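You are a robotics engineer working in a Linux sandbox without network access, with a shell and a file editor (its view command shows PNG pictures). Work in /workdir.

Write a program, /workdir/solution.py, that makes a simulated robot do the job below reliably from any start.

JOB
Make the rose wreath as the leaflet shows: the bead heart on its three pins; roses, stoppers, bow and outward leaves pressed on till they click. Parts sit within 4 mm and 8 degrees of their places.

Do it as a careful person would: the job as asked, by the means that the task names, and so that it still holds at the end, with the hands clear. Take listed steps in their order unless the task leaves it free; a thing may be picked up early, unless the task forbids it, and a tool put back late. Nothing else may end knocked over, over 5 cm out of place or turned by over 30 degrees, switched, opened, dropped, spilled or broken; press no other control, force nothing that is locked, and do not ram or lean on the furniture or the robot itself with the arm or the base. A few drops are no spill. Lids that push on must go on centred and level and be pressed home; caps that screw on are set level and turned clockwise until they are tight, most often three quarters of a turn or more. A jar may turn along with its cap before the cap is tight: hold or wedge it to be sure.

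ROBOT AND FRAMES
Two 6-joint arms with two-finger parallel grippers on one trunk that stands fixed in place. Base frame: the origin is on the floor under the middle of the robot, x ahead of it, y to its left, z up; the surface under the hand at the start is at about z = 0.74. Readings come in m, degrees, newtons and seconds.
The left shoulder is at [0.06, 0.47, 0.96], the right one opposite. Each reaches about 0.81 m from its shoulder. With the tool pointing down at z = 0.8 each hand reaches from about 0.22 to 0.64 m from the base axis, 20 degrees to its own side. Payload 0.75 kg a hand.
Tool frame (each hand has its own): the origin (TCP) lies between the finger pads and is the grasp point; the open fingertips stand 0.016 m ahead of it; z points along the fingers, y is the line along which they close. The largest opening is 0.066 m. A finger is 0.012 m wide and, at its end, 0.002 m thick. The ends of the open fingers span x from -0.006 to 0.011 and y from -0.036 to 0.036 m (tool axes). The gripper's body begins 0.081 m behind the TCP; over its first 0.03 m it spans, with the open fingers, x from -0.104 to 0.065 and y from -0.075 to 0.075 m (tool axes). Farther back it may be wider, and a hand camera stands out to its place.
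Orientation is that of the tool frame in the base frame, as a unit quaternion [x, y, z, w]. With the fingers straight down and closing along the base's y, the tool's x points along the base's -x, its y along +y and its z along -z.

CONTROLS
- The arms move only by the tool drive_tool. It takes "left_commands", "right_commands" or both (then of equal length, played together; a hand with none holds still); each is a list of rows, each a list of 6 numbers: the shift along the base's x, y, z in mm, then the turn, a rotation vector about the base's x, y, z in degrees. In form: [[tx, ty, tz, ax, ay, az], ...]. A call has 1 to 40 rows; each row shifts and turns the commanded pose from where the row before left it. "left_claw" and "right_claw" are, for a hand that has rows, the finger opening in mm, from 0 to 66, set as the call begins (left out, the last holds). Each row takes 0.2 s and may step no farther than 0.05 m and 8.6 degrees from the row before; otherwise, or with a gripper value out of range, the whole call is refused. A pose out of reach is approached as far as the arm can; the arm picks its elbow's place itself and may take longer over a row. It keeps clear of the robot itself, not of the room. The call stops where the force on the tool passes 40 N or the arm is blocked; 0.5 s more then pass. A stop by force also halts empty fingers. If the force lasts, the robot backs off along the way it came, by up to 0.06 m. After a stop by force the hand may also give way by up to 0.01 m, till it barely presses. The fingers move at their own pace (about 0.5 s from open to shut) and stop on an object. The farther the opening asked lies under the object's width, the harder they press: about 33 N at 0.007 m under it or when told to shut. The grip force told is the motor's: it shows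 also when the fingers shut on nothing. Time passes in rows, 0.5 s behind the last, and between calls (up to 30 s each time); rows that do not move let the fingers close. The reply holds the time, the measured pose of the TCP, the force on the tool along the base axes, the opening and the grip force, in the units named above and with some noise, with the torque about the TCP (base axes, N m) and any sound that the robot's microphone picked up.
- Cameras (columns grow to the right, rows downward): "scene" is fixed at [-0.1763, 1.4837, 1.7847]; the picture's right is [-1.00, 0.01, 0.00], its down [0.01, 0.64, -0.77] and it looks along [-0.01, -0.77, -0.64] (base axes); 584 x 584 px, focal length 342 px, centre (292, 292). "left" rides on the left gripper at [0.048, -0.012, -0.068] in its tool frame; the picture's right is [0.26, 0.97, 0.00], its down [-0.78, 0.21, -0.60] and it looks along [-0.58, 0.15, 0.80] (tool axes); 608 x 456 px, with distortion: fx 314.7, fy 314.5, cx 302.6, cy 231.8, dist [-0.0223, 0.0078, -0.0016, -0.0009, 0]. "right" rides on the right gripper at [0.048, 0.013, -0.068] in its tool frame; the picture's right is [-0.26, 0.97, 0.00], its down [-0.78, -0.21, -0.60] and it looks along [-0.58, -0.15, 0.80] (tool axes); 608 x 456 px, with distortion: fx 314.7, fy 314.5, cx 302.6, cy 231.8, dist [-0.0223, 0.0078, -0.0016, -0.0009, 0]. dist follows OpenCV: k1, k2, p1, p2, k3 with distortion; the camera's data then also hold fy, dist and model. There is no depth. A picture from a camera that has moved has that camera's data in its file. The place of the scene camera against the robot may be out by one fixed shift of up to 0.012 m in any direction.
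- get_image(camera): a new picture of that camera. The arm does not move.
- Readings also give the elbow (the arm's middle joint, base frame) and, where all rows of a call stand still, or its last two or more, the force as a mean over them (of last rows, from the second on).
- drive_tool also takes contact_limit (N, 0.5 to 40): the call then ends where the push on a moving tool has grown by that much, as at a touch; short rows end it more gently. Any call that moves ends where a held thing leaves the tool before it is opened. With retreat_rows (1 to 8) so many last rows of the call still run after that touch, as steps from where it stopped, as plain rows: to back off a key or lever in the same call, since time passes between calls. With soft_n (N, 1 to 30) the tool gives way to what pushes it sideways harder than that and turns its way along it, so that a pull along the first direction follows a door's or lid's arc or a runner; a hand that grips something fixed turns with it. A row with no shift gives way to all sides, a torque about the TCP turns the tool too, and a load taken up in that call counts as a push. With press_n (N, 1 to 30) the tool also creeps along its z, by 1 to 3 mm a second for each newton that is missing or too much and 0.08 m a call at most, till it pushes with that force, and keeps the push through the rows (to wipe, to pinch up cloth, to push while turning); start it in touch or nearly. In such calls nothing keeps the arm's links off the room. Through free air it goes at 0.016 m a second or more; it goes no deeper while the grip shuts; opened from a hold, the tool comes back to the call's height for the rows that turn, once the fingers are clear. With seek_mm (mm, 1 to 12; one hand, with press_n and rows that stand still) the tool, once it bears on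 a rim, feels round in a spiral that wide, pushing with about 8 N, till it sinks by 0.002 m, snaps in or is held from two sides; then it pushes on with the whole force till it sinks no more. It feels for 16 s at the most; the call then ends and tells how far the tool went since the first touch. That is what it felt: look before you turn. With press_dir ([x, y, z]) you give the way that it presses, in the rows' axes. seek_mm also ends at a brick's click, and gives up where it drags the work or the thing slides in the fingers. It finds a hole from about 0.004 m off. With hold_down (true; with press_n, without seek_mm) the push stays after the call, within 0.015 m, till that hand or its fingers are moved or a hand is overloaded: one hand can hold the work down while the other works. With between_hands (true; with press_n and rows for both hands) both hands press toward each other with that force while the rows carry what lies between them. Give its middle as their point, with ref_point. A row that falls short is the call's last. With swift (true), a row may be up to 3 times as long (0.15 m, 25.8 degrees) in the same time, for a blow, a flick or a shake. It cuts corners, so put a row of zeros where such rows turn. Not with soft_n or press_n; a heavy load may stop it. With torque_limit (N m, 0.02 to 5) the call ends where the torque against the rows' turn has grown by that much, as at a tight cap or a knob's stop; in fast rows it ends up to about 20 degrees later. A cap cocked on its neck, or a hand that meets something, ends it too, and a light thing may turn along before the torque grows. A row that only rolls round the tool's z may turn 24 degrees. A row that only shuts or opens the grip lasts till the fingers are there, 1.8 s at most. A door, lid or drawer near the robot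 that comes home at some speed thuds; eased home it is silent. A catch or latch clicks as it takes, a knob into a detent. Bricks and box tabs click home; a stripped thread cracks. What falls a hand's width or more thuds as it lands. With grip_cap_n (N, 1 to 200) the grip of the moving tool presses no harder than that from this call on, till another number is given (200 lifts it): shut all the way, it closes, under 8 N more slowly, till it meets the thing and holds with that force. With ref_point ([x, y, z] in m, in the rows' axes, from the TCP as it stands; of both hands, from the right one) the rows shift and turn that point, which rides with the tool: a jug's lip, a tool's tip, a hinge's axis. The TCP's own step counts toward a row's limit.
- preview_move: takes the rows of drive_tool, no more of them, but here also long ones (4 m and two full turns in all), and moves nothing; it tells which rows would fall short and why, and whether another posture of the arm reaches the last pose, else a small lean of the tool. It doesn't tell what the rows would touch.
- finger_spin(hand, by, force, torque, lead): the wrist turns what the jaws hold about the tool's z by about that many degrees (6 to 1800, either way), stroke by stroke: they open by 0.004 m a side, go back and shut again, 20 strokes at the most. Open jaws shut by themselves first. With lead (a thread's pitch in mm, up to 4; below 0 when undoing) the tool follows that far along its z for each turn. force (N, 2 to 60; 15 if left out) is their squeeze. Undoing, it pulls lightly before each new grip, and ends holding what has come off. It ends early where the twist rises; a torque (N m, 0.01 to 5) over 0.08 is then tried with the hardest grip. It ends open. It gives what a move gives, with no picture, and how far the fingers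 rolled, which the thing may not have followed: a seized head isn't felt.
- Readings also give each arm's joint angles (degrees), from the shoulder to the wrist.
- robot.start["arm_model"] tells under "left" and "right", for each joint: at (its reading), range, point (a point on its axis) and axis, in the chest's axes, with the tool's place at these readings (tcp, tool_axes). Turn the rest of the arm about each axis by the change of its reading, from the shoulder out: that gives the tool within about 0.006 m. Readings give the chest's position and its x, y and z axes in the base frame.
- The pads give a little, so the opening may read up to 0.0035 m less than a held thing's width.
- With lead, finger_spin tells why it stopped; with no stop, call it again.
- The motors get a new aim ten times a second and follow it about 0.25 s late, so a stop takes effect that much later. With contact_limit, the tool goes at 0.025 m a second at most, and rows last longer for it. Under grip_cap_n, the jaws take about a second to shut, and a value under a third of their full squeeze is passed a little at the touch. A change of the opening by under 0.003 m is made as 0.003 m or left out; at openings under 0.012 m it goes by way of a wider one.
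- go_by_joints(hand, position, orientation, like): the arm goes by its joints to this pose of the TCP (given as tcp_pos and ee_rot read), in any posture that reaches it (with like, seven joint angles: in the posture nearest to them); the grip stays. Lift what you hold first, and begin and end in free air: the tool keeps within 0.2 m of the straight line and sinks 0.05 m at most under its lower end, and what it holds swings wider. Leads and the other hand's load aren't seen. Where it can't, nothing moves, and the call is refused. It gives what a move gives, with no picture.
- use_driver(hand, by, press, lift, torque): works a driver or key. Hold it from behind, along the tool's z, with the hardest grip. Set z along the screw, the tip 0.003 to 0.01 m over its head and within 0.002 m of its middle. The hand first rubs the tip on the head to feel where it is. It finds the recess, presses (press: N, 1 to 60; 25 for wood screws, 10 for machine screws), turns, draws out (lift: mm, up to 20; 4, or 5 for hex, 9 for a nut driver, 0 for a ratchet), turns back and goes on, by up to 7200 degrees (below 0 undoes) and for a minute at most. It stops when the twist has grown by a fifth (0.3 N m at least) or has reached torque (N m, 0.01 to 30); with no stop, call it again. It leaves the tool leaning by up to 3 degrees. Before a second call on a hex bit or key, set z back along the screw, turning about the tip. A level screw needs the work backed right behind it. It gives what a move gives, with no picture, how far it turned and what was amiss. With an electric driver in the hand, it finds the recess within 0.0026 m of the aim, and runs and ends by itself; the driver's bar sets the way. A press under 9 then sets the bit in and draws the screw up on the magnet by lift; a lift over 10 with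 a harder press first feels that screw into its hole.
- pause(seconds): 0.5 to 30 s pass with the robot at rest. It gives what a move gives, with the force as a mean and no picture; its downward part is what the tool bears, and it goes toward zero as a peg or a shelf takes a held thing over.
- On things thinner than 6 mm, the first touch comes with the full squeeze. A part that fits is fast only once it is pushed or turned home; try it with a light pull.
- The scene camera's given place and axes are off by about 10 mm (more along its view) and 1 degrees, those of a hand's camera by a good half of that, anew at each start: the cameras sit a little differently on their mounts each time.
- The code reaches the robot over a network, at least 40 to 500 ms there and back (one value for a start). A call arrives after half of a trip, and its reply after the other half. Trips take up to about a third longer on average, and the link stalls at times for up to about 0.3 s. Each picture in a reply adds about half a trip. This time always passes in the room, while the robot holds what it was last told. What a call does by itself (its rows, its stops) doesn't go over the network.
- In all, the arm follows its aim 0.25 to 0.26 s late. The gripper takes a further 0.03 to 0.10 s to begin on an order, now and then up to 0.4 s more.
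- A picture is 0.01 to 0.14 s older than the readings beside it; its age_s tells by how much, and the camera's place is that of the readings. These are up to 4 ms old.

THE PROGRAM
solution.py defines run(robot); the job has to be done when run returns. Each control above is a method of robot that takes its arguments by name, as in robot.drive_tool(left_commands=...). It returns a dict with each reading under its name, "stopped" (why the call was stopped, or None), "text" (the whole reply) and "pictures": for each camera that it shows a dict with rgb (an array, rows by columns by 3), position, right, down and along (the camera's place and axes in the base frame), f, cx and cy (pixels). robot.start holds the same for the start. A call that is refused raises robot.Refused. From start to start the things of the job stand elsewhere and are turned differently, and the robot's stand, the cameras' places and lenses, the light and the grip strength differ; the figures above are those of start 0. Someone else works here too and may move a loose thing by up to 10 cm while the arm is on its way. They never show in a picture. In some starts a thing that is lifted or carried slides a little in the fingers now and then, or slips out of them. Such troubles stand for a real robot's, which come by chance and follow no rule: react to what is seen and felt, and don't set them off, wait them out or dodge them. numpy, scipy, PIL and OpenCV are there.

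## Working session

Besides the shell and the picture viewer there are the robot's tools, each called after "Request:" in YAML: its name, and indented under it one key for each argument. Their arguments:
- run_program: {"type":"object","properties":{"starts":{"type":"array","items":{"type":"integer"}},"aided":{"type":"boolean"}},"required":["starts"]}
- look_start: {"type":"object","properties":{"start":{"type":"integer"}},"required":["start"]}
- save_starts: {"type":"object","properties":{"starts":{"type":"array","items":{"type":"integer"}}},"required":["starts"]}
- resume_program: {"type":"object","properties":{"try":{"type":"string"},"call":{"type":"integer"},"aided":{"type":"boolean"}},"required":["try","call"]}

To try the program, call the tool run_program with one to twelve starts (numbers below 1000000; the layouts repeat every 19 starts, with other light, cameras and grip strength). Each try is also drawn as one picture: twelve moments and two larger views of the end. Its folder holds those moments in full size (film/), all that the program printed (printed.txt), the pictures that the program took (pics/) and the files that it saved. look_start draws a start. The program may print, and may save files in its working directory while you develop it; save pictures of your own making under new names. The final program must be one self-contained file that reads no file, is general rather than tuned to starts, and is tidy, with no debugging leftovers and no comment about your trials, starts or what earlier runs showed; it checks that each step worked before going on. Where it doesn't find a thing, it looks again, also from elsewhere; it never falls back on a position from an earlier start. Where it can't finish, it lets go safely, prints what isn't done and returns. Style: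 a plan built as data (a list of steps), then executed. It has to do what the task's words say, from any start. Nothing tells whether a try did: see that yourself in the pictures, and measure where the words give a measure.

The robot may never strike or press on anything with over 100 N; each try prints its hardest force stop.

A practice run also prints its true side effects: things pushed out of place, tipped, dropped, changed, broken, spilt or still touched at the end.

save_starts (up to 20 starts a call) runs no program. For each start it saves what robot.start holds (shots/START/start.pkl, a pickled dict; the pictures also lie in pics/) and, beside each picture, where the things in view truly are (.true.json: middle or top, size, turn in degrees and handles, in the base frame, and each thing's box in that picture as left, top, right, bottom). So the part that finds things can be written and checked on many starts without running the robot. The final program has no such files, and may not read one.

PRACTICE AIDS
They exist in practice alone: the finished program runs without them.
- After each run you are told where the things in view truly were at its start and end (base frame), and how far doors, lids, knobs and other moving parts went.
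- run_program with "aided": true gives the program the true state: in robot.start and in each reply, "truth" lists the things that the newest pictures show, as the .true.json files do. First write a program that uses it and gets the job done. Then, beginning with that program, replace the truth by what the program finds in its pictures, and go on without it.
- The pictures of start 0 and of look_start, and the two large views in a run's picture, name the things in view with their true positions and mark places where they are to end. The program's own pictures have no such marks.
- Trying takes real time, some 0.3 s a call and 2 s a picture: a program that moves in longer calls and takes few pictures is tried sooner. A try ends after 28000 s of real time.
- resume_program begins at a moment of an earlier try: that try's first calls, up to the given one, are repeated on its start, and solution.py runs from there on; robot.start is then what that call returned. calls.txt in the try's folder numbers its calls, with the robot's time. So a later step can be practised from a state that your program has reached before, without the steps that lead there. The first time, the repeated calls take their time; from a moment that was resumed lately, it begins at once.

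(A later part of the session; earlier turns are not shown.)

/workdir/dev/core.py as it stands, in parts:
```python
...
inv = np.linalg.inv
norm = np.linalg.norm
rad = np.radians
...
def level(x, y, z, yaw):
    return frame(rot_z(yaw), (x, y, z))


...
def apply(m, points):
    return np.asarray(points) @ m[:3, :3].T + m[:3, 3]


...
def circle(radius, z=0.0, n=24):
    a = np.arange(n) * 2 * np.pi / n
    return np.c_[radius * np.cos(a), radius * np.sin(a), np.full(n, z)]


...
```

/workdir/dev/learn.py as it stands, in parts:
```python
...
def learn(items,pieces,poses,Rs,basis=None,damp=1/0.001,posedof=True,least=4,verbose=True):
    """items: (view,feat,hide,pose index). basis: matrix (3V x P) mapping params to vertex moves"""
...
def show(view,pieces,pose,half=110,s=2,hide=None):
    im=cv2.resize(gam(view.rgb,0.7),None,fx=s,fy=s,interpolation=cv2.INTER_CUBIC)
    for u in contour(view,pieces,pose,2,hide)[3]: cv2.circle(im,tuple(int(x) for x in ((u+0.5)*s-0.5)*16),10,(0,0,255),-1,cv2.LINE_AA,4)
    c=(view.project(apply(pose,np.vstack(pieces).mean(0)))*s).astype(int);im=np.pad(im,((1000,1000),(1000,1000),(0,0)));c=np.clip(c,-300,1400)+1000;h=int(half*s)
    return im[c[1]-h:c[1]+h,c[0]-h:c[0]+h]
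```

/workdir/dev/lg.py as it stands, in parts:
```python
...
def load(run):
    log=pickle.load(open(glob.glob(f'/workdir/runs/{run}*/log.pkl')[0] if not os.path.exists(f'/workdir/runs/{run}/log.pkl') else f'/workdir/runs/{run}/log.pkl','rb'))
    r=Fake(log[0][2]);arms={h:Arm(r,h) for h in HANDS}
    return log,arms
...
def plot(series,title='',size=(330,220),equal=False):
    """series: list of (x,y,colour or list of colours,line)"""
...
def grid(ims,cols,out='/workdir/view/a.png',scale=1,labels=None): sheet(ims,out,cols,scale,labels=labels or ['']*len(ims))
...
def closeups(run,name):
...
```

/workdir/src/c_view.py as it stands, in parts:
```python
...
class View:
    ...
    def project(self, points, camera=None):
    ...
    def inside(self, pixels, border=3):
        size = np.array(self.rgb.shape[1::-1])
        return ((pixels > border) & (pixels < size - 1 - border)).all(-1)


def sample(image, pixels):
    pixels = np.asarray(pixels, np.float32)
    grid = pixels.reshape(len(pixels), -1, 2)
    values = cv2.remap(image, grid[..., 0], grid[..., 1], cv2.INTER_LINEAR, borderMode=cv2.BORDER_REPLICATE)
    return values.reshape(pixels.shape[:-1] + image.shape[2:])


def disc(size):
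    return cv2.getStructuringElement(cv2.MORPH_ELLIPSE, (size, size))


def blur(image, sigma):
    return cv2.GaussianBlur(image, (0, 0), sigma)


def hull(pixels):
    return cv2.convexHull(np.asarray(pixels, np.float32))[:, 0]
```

View /workdir/view/a.png

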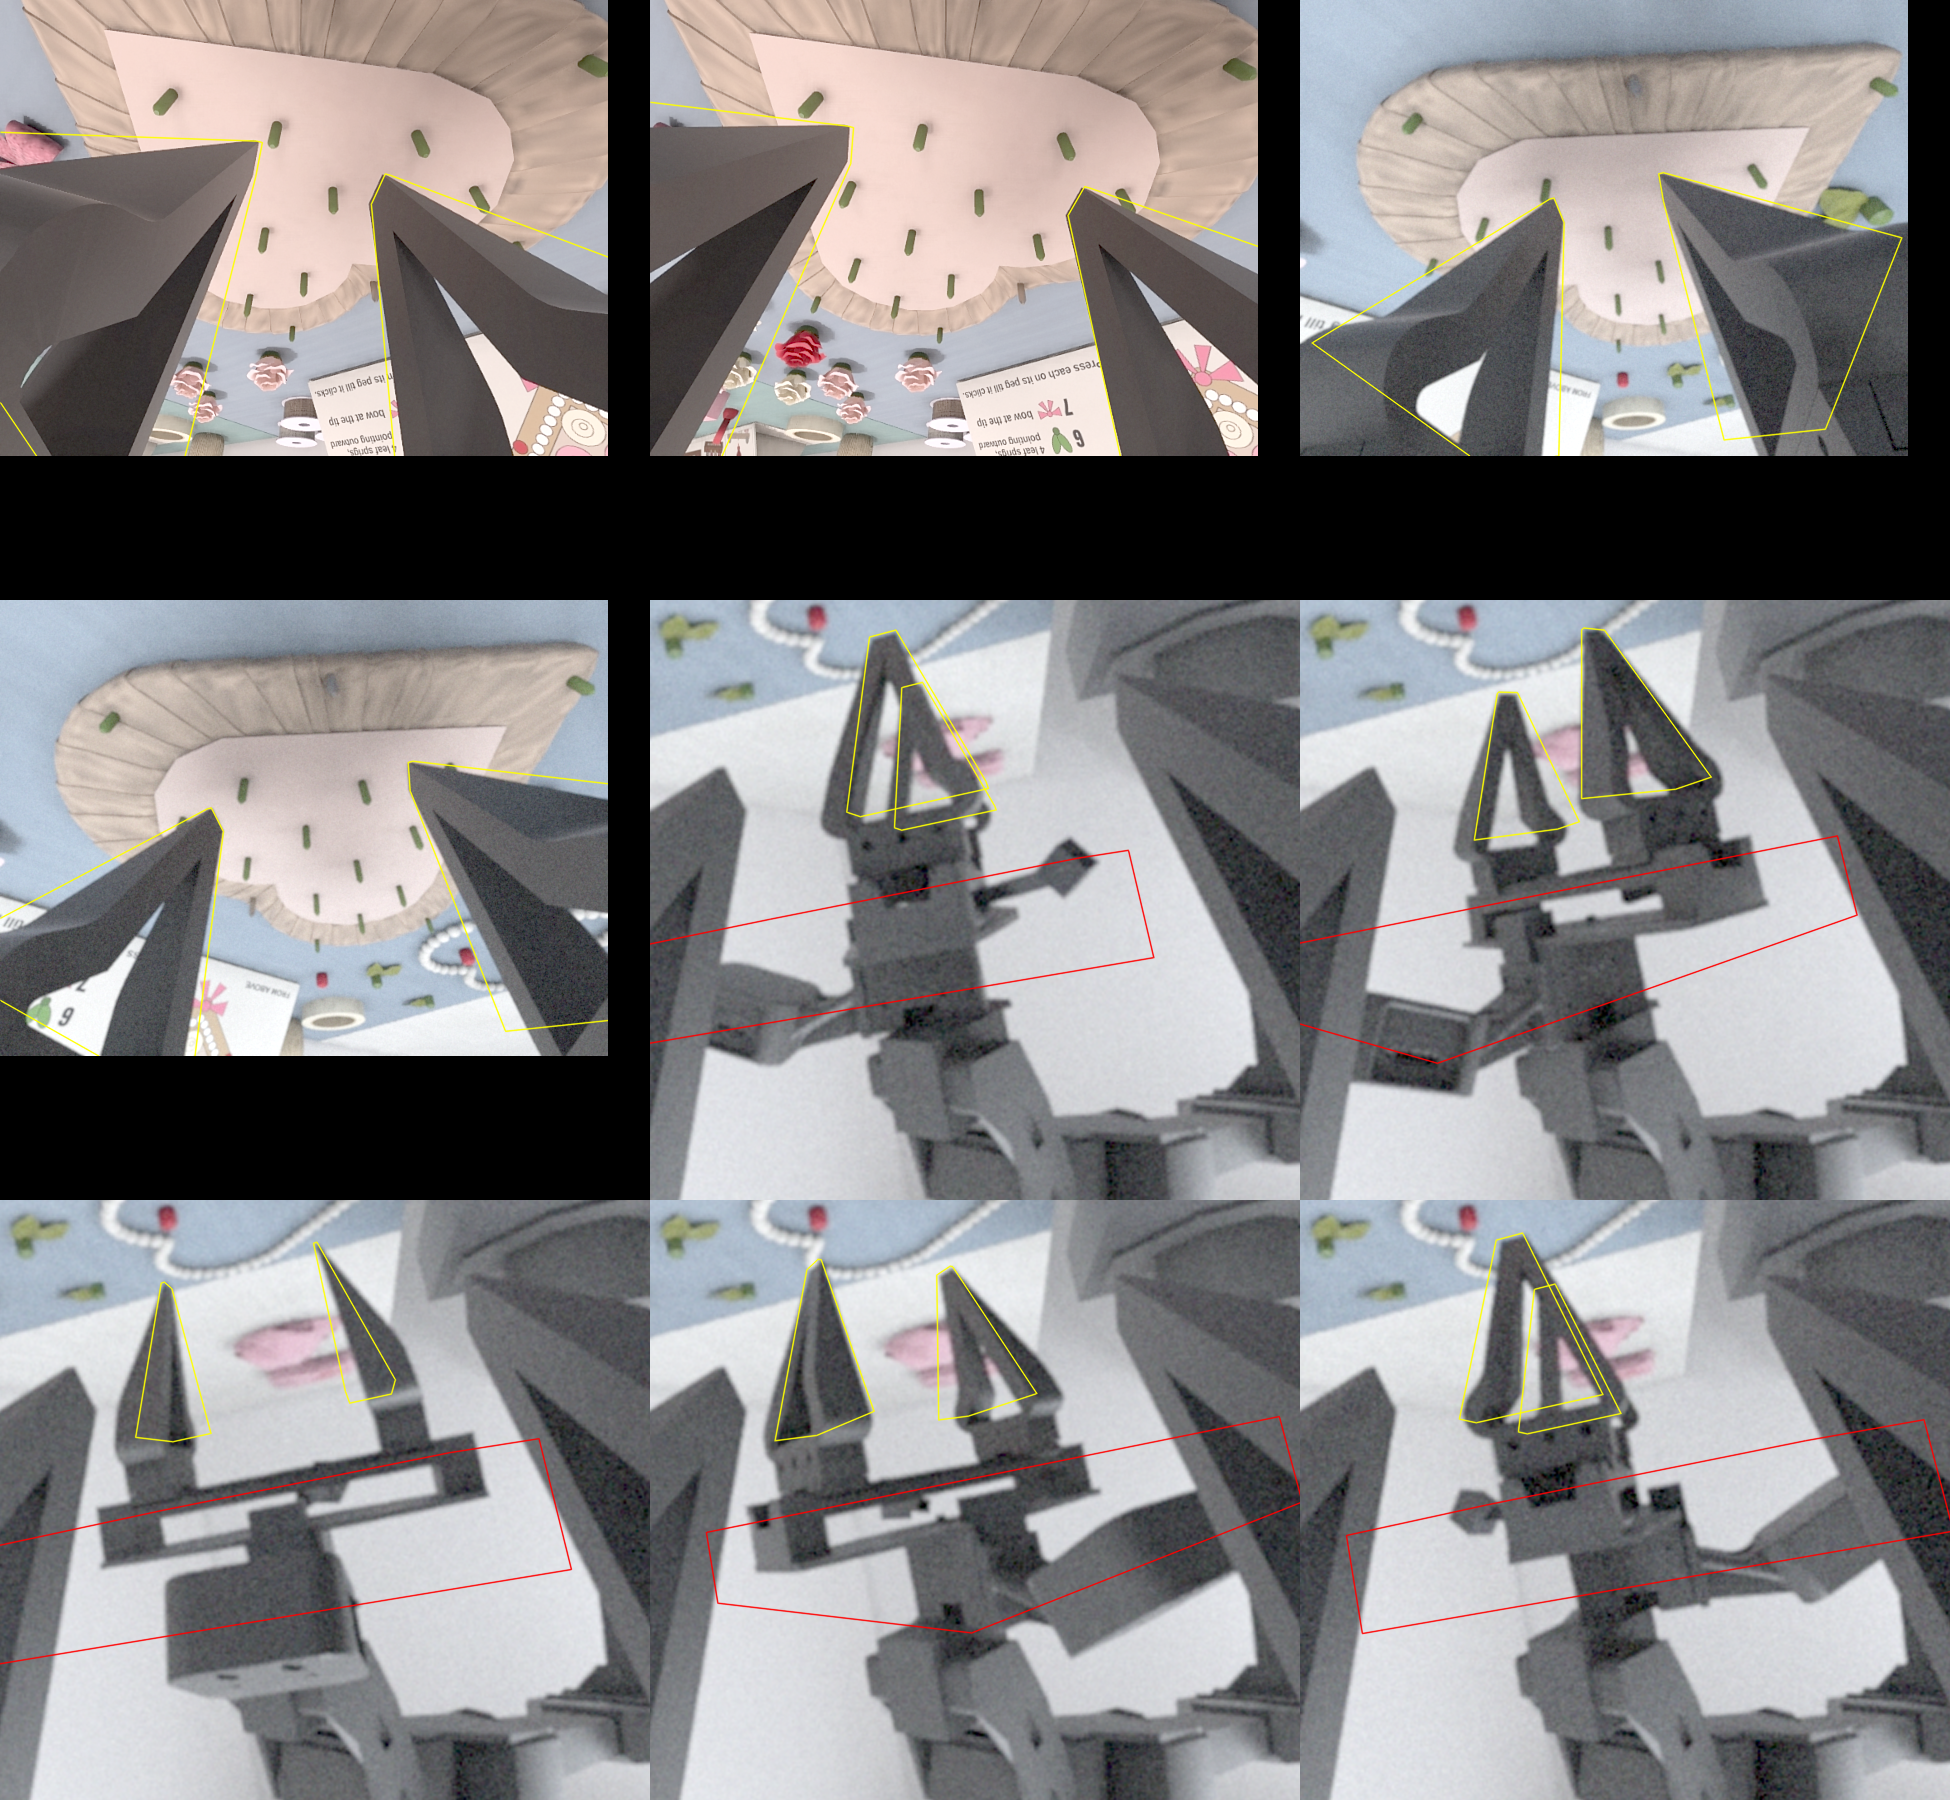

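```bash
cd /workdir/dev && cat >> learn.py <<'EOF'
FING=np.array([[x,y,z] for z,xs,ys in [(16.8,(-3,8),(0,2.8)),(-50,(-25,22),(5,27)),(-60,(-25,22),(5,27))] for x in xs for y in ys])/1000
def finger_mask(v,grow=4):
    m=np.zeros(v.rgb.shape[:2],np.uint8)
    for sg in(-1,1): cv2.fillConvexPoly(m,np.clip(hull(v.project(apply(v.tool,(FING+[0,v.opening/2,0])*[1,sg,1]))),-3000,3000).astype(np.int32),1)
    return cv2.dilate(m,disc(2*grow+1))
def warmth(v): return blur(v.rgb[...,0]-v.rgb[...,2],0.7)
def gather(runs,name,feat=warmth):
    items=[];poses=[];keys={}
    for run in runs:
        for v in closeups(run,name):
            k=(run,*v.t['centre'])
            if k not in keys: keys[k]=len(poses);poses.append(v.part)
            items.append((v,feat(v),finger_mask(v),keys[k]))
    return items,poses
EOF
cat > an13.py <<'EOF'
from learn import *
items,poses=gather(['009_start3','009_start6','007_start2'][:2],'rose');p0=list(poses)
def arc(r,z,a0,a1,n): a=rad(np.linspace(a0,a1,n));return np.c_[r*np.cos(a),r*np.sin(a),np.full(n,z)]/1000
P=[np.vstack([circle(0.026,0.024,20),circle(0.018,0.035,8),circle(0.008,0.04,4),circle(0.009,0,8)])]
P,poses=learn(items,P,poses,[16,16,12,12,8,8,6,6,4,4])
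# recentre on the truth's axis
D=np.array([(inv(a)@b)[:2,3] for a,b in zip(poses,p0)]);print(D*1000)
# carve
g=np.arange(-0.031,0.0311,0.0005);z=np.arange(0,0.045,0.001);X=np.stack(np.meshgrid(g,-g,z),-1).astype(np.float32);out=np.zeros(X.shape[:3]);cnt=out.copy()
for v,f,h,k in items:
    u=v.project(apply(poses[k],X)).reshape(len(g),-1,2);n=f/(blur(v.rgb[...,2],0.7)+20)
    ok=(sample(h,u)==0)&v.inside(u);out+=((sample(n,u)<0.13)&ok).reshape(out.shape)
solid=out<=1
top=(solid*z).max(2);low=np.where(solid,z,0.045).min(2)
ims=[cv2.applyColorMap(cv2.resize((t/0.045*255).astype(np.uint8),None,fx=4,fy=4,interpolation=0),cv2.COLORMAP_TURBO)[...,::-1].copy() for t in(top,low)]
ims+=[cv2.resize(np.repeat((solid.max(a).T[::-1]*255).astype(np.uint8)[...,None],3,2),None,fx=4,fy=8,interpolation=0) for a in(0,1)]
ims+=[show(items[i][0],P,poses[items[i][3]],125,2,items[i][2]) for i in(0,1,2,3,9,14,27,32)]
grid(ims,4);pickle.dump((P,poses,solid,X),open('rose0.pkl','wb'))
EOF
python3 an13.py
```

```text
16 5381 5.453 12.25
16 5853 2.685 6.53
12 5999 1.468 3.9
12 6042 1.071 3.18
8 6036 0.974 2.8
8 6045 0.926 2.66
6 5993 0.894 2.53
6 5995 0.866 2.52
4 5838 0.824 2.24
4 5823 0.8 2.23
[[-3.8232 -2.4234]
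 [-0.1319  2.9534]
 [-2.1454  1.8618]
 [-1.3864  2.8792]
 [-3.3094 -2.1787]
 [ 1.9672 -1.0688]
 [ 0.9891  1.7624]
 [ 2.1213 -0.9216]
 [-1.003  -3.7494]
 [-2.63   -1.0873]]
```

View /workdir/view/a.png

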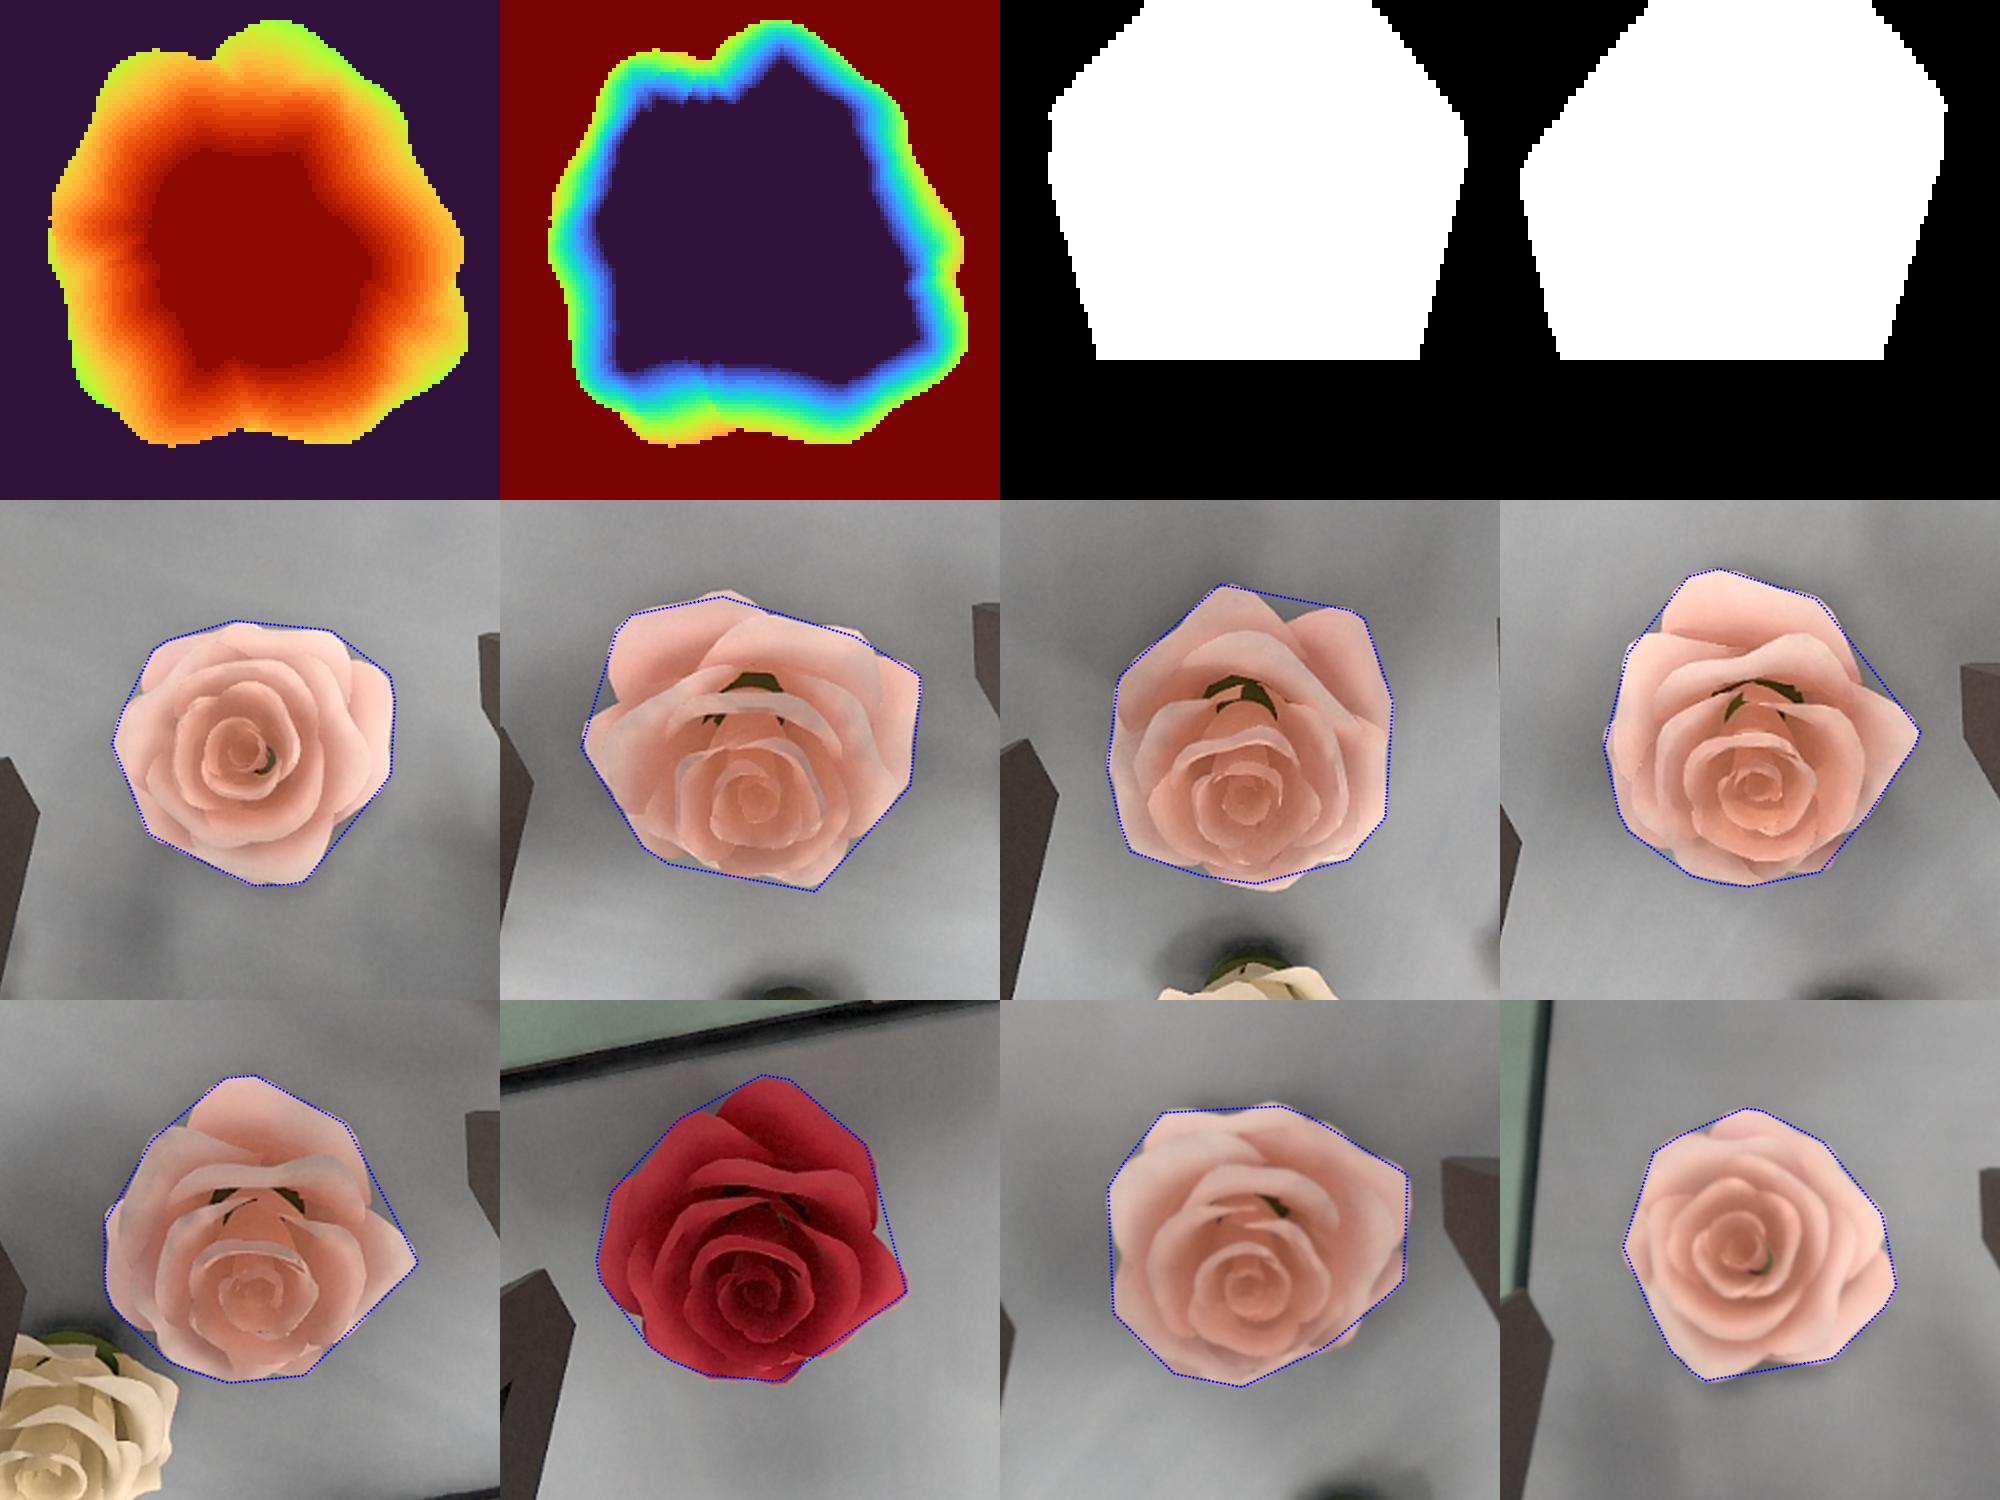

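```bash
cd /workdir/dev && cat > an14.py <<'EOF'
from learn import *
items,poses=gather(['009_start3','009_start6'],'rose');p0=list(poses)
_,poses,solid,X=pickle.load(open('rose0.pkl','rb'))
def petal(a0,a1,r,z,n=6):
    t=np.linspace(-1,1,n);a=rad((a0+a1)/2+t*(a1-a0)/2);rr=r-4*t**2
    return np.vstack([np.c_[rr*np.cos(a),rr*np.sin(a),z+1.5*t**2],[[0,0,14]]])/1000
P=[petal(*p) for p in [(50,110,29,22),(-50,-5,29,24),(-95,-40,27,26),(-175,-120,27,22),(105,160,27,24),(150,205,25,27),(-30,25,26,31),(15,70,24,28),(-140,-85,26,30),(130,200,21,34),(-90,-25,21,34),(65,135,21,33)]]
P+=[np.vstack([circle(0.015,0.037,8),[[0,0,0.014]]])]
def basis(V):
    keep=~((norm(V[:,:2],axis=1)<1e-9));return np.eye(V.size)[:,np.repeat(keep,3)]
P,poses=learn(items,P,poses,[10,10,8,8,8,6,6,6,6,5,5,4,4,4,4,3,3,3,3,3],basis,damp=500)
ims=[show(items[i][0],P,poses[items[i][3]],120,2,items[i][2]) for i in(0,1,2,3,9,14,27,32)]
V=np.vstack(P)*1000
ims+=[plot([(p[:-1,0]*1e3,p[:-1,1]*1e3,c,1) for p,c in zip(P,itertools.cycle(['red','blue','green','orange','black']))],'top',(480,480),True),plot([(np.degrees(np.unwrap(np.arctan2(p[:-1,1],p[:-1,0]))),p[:-1,2]*1e3,c,1) for p,c in zip(P,itertools.cycle(['red','blue','green','orange','black']))],'z',(480,480))]
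grid(ims,4);pickle.dump((P,poses),open('rose1.pkl','wb'))
# axis: truth = rigid(run) * mine * offset
for run in ('009_start3','009_start6'): print([ (it[3]) for it in items if it[0].run==run][::4])
def res(x):
    o=[]
    for k,(a,b) in enumerate(zip(poses,p0)):
        g=x[2+3*(k>=5):5+3*(k>=5)];o.append((apply(level(g[0],g[1],0,g[2]),apply(a,[x[0],x[1],0]))-b[:3,3])[:2])
    return np.ravel(o)*1000
f=least_squares(res,np.zeros(8));print(f.x*1000,f.fun.round(1))
EOF
python3 an14.py
```

```text
10 6534 2.798 6.38
10 6876 0.863 2.8
8 7095 0.641 1.91
8 7230 0.591 1.68
8 7334 0.556 1.52
6 7428 0.538 1.41
6 7521 0.523 1.37
6 7642 0.522 1.36
6 7719 0.521 1.35
5 7798 0.52 1.34
5 7893 0.514 1.34
4 7965 0.51 1.33
4 8015 0.507 1.34
4 8065 0.505 1.34
4 8119 0.501 1.33
3 8176 0.502 1.33
3 8220 0.499 1.32
3 8268 0.494 1.31
3 8291 0.49 1.29
3 8323 0.489 1.29
[0, 1, 2, 3, 4]
[5, 6, 7, 8, 9]
[-0.3298 -0.942   3.4994  0.702  -0.1899  2.8079  0.2972 -0.659 ] [-0.3  0.2 -0.3  0.2  0.4  0.3 -0.  -0.9  0.3  0.2  0.2  0.1 -0.2 -0.   0.   0.2 -0.4 -0.2  0.4 -0. ]
```

View /workdir/view/a.png

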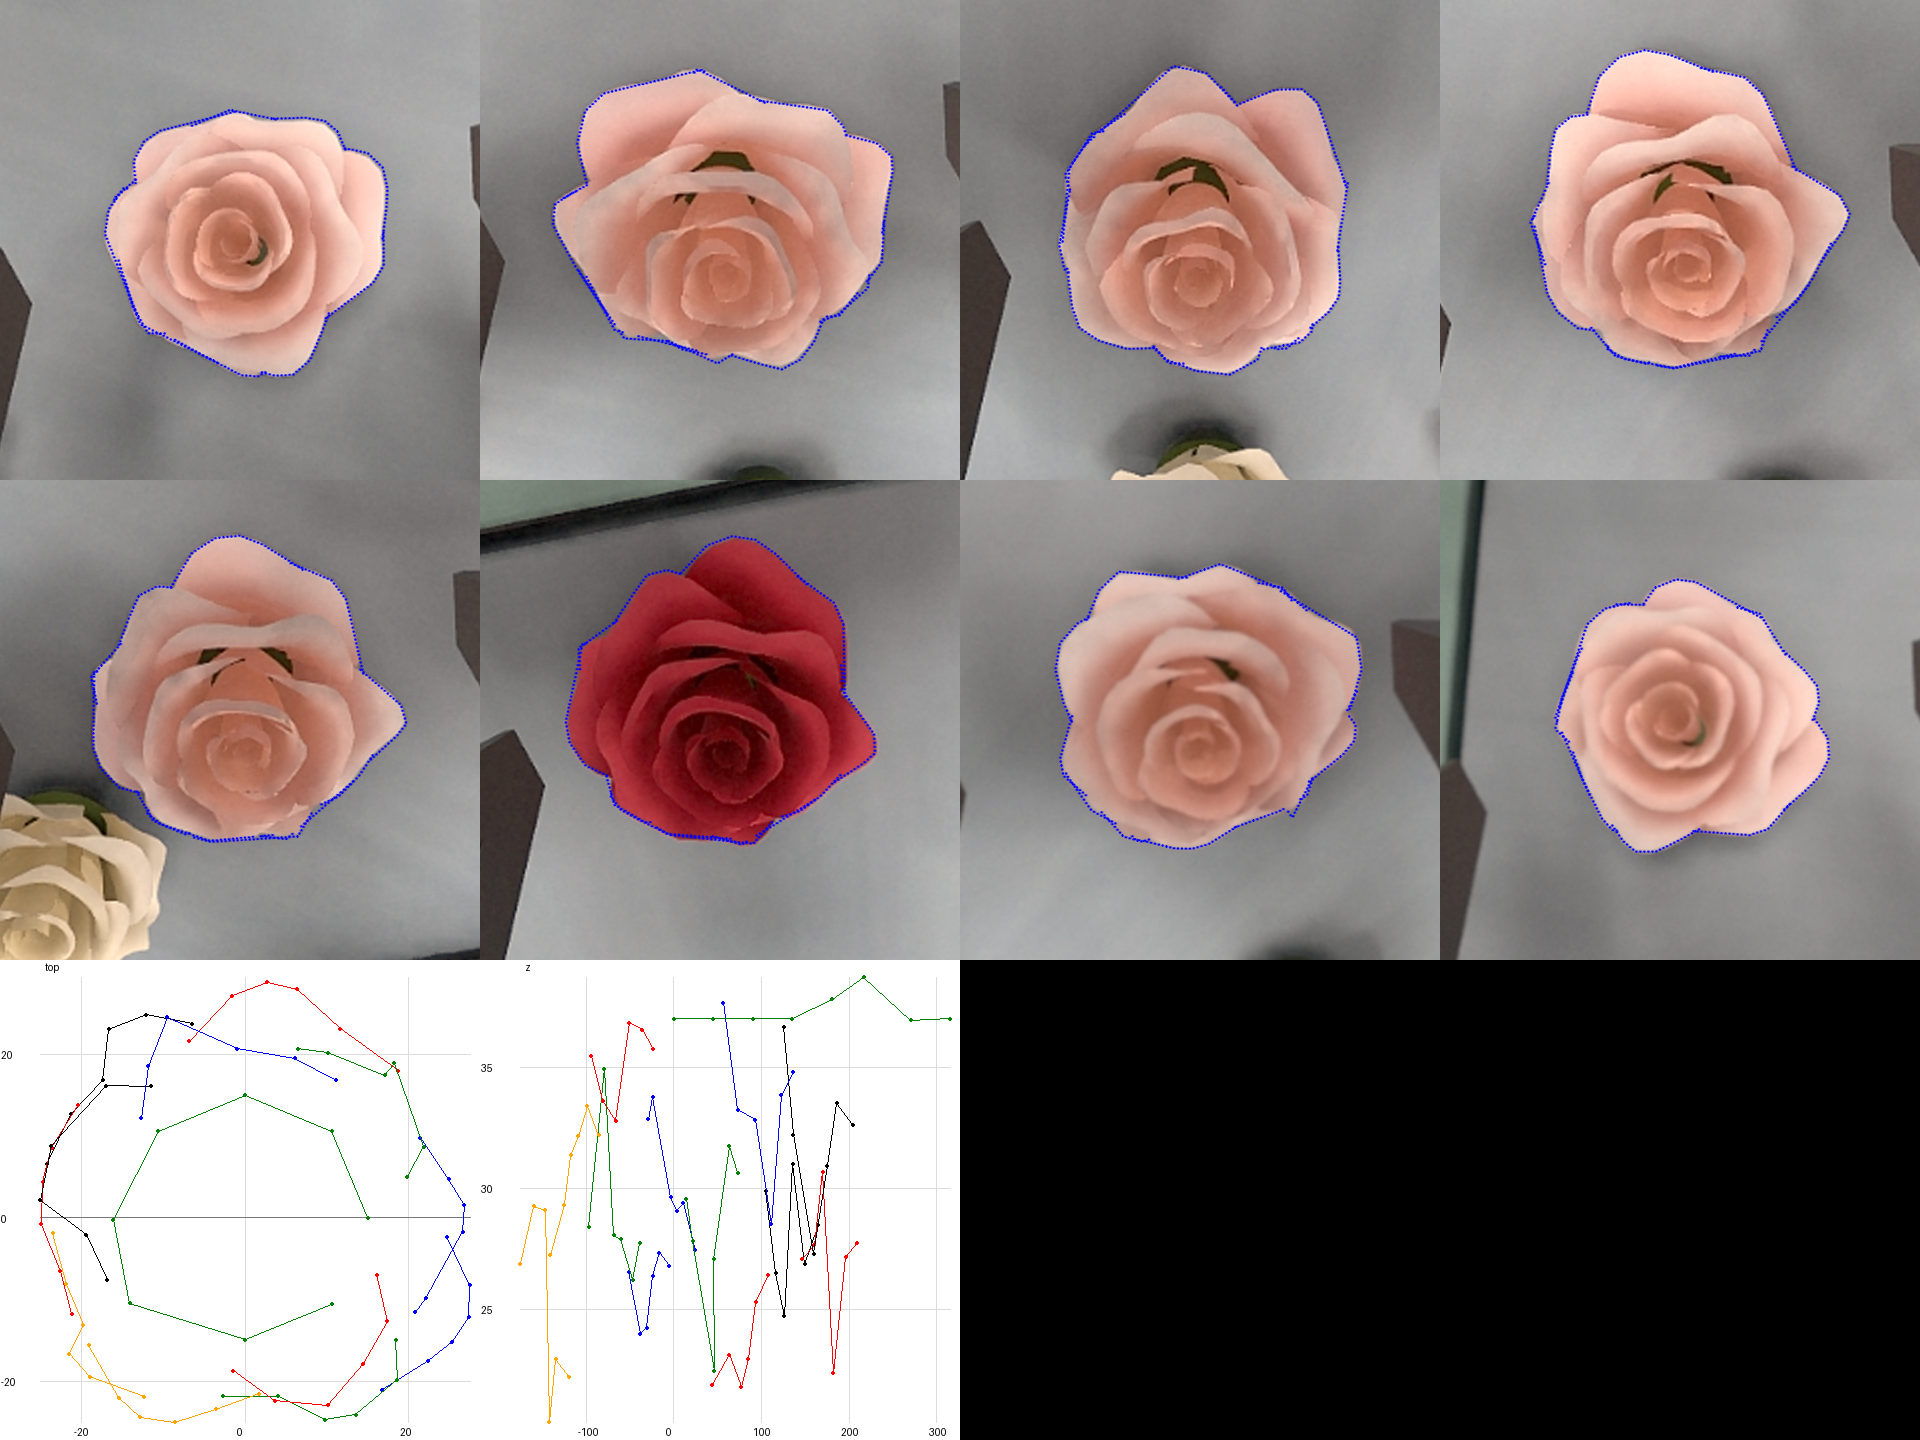

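```bash
cd /workdir; ls; ls src dev runs; wc -l src/* dev/*.py
```

```text
dev
pics
runs
shots
solution.py
src
start0
tools
view
dev:
__pycache__
an1.py
an10.py
an11.py
an12.py
an13.py
an14.py
an2.py
an3.py
an4.py
an5.py
an6.py
an7.py
an8.py
an9.py
ba1.pkl
ba1.py
ba2.pkl
ba2.py
build.py
core.py
e3.py
e4.py
e5.py
e6.py
kin.py
learn.py
lg.py
rec.py
rose0.pkl
rose1.pkl
views.pkl
x.py

runs:
002_start1
003_start0
004_start3
004_start7
005_start10
005_start15
005_start2
005_start5
006_start15
006_start2
006_start5
007_start2
007_start5
008_start2
008_start5
009_start0
009_start3
009_start6

src:
a_base.py
b_arm.py
c_view.py
d_calib.py
   81 src/a_base.py
  114 src/b_arm.py
   83 src/c_view.py
  110 src/d_calib.py
   25 dev/an1.py
   25 dev/an10.py
   18 dev/an11.py
   25 dev/an12.py
   18 dev/an13.py
   23 dev/an14.py
   34 dev/an2.py
   21 dev/an3.py
   28 dev/an4.py
   16 dev/an5.py
    7 dev/an6.py
   17 dev/an7.py
   18 dev/an8.py
   15 dev/an9.py
   54 dev/ba1.py
   40 dev/ba2.py
    6 dev/build.py
  388 dev/core.py
   61 dev/e3.py
   36 dev/e4.py
   40 dev/e5.py
   30 dev/e6.py
   79 dev/kin.py
   68 dev/learn.py
   73 dev/lg.py
   27 dev/rec.py
   85 dev/x.py
 1665 total
```

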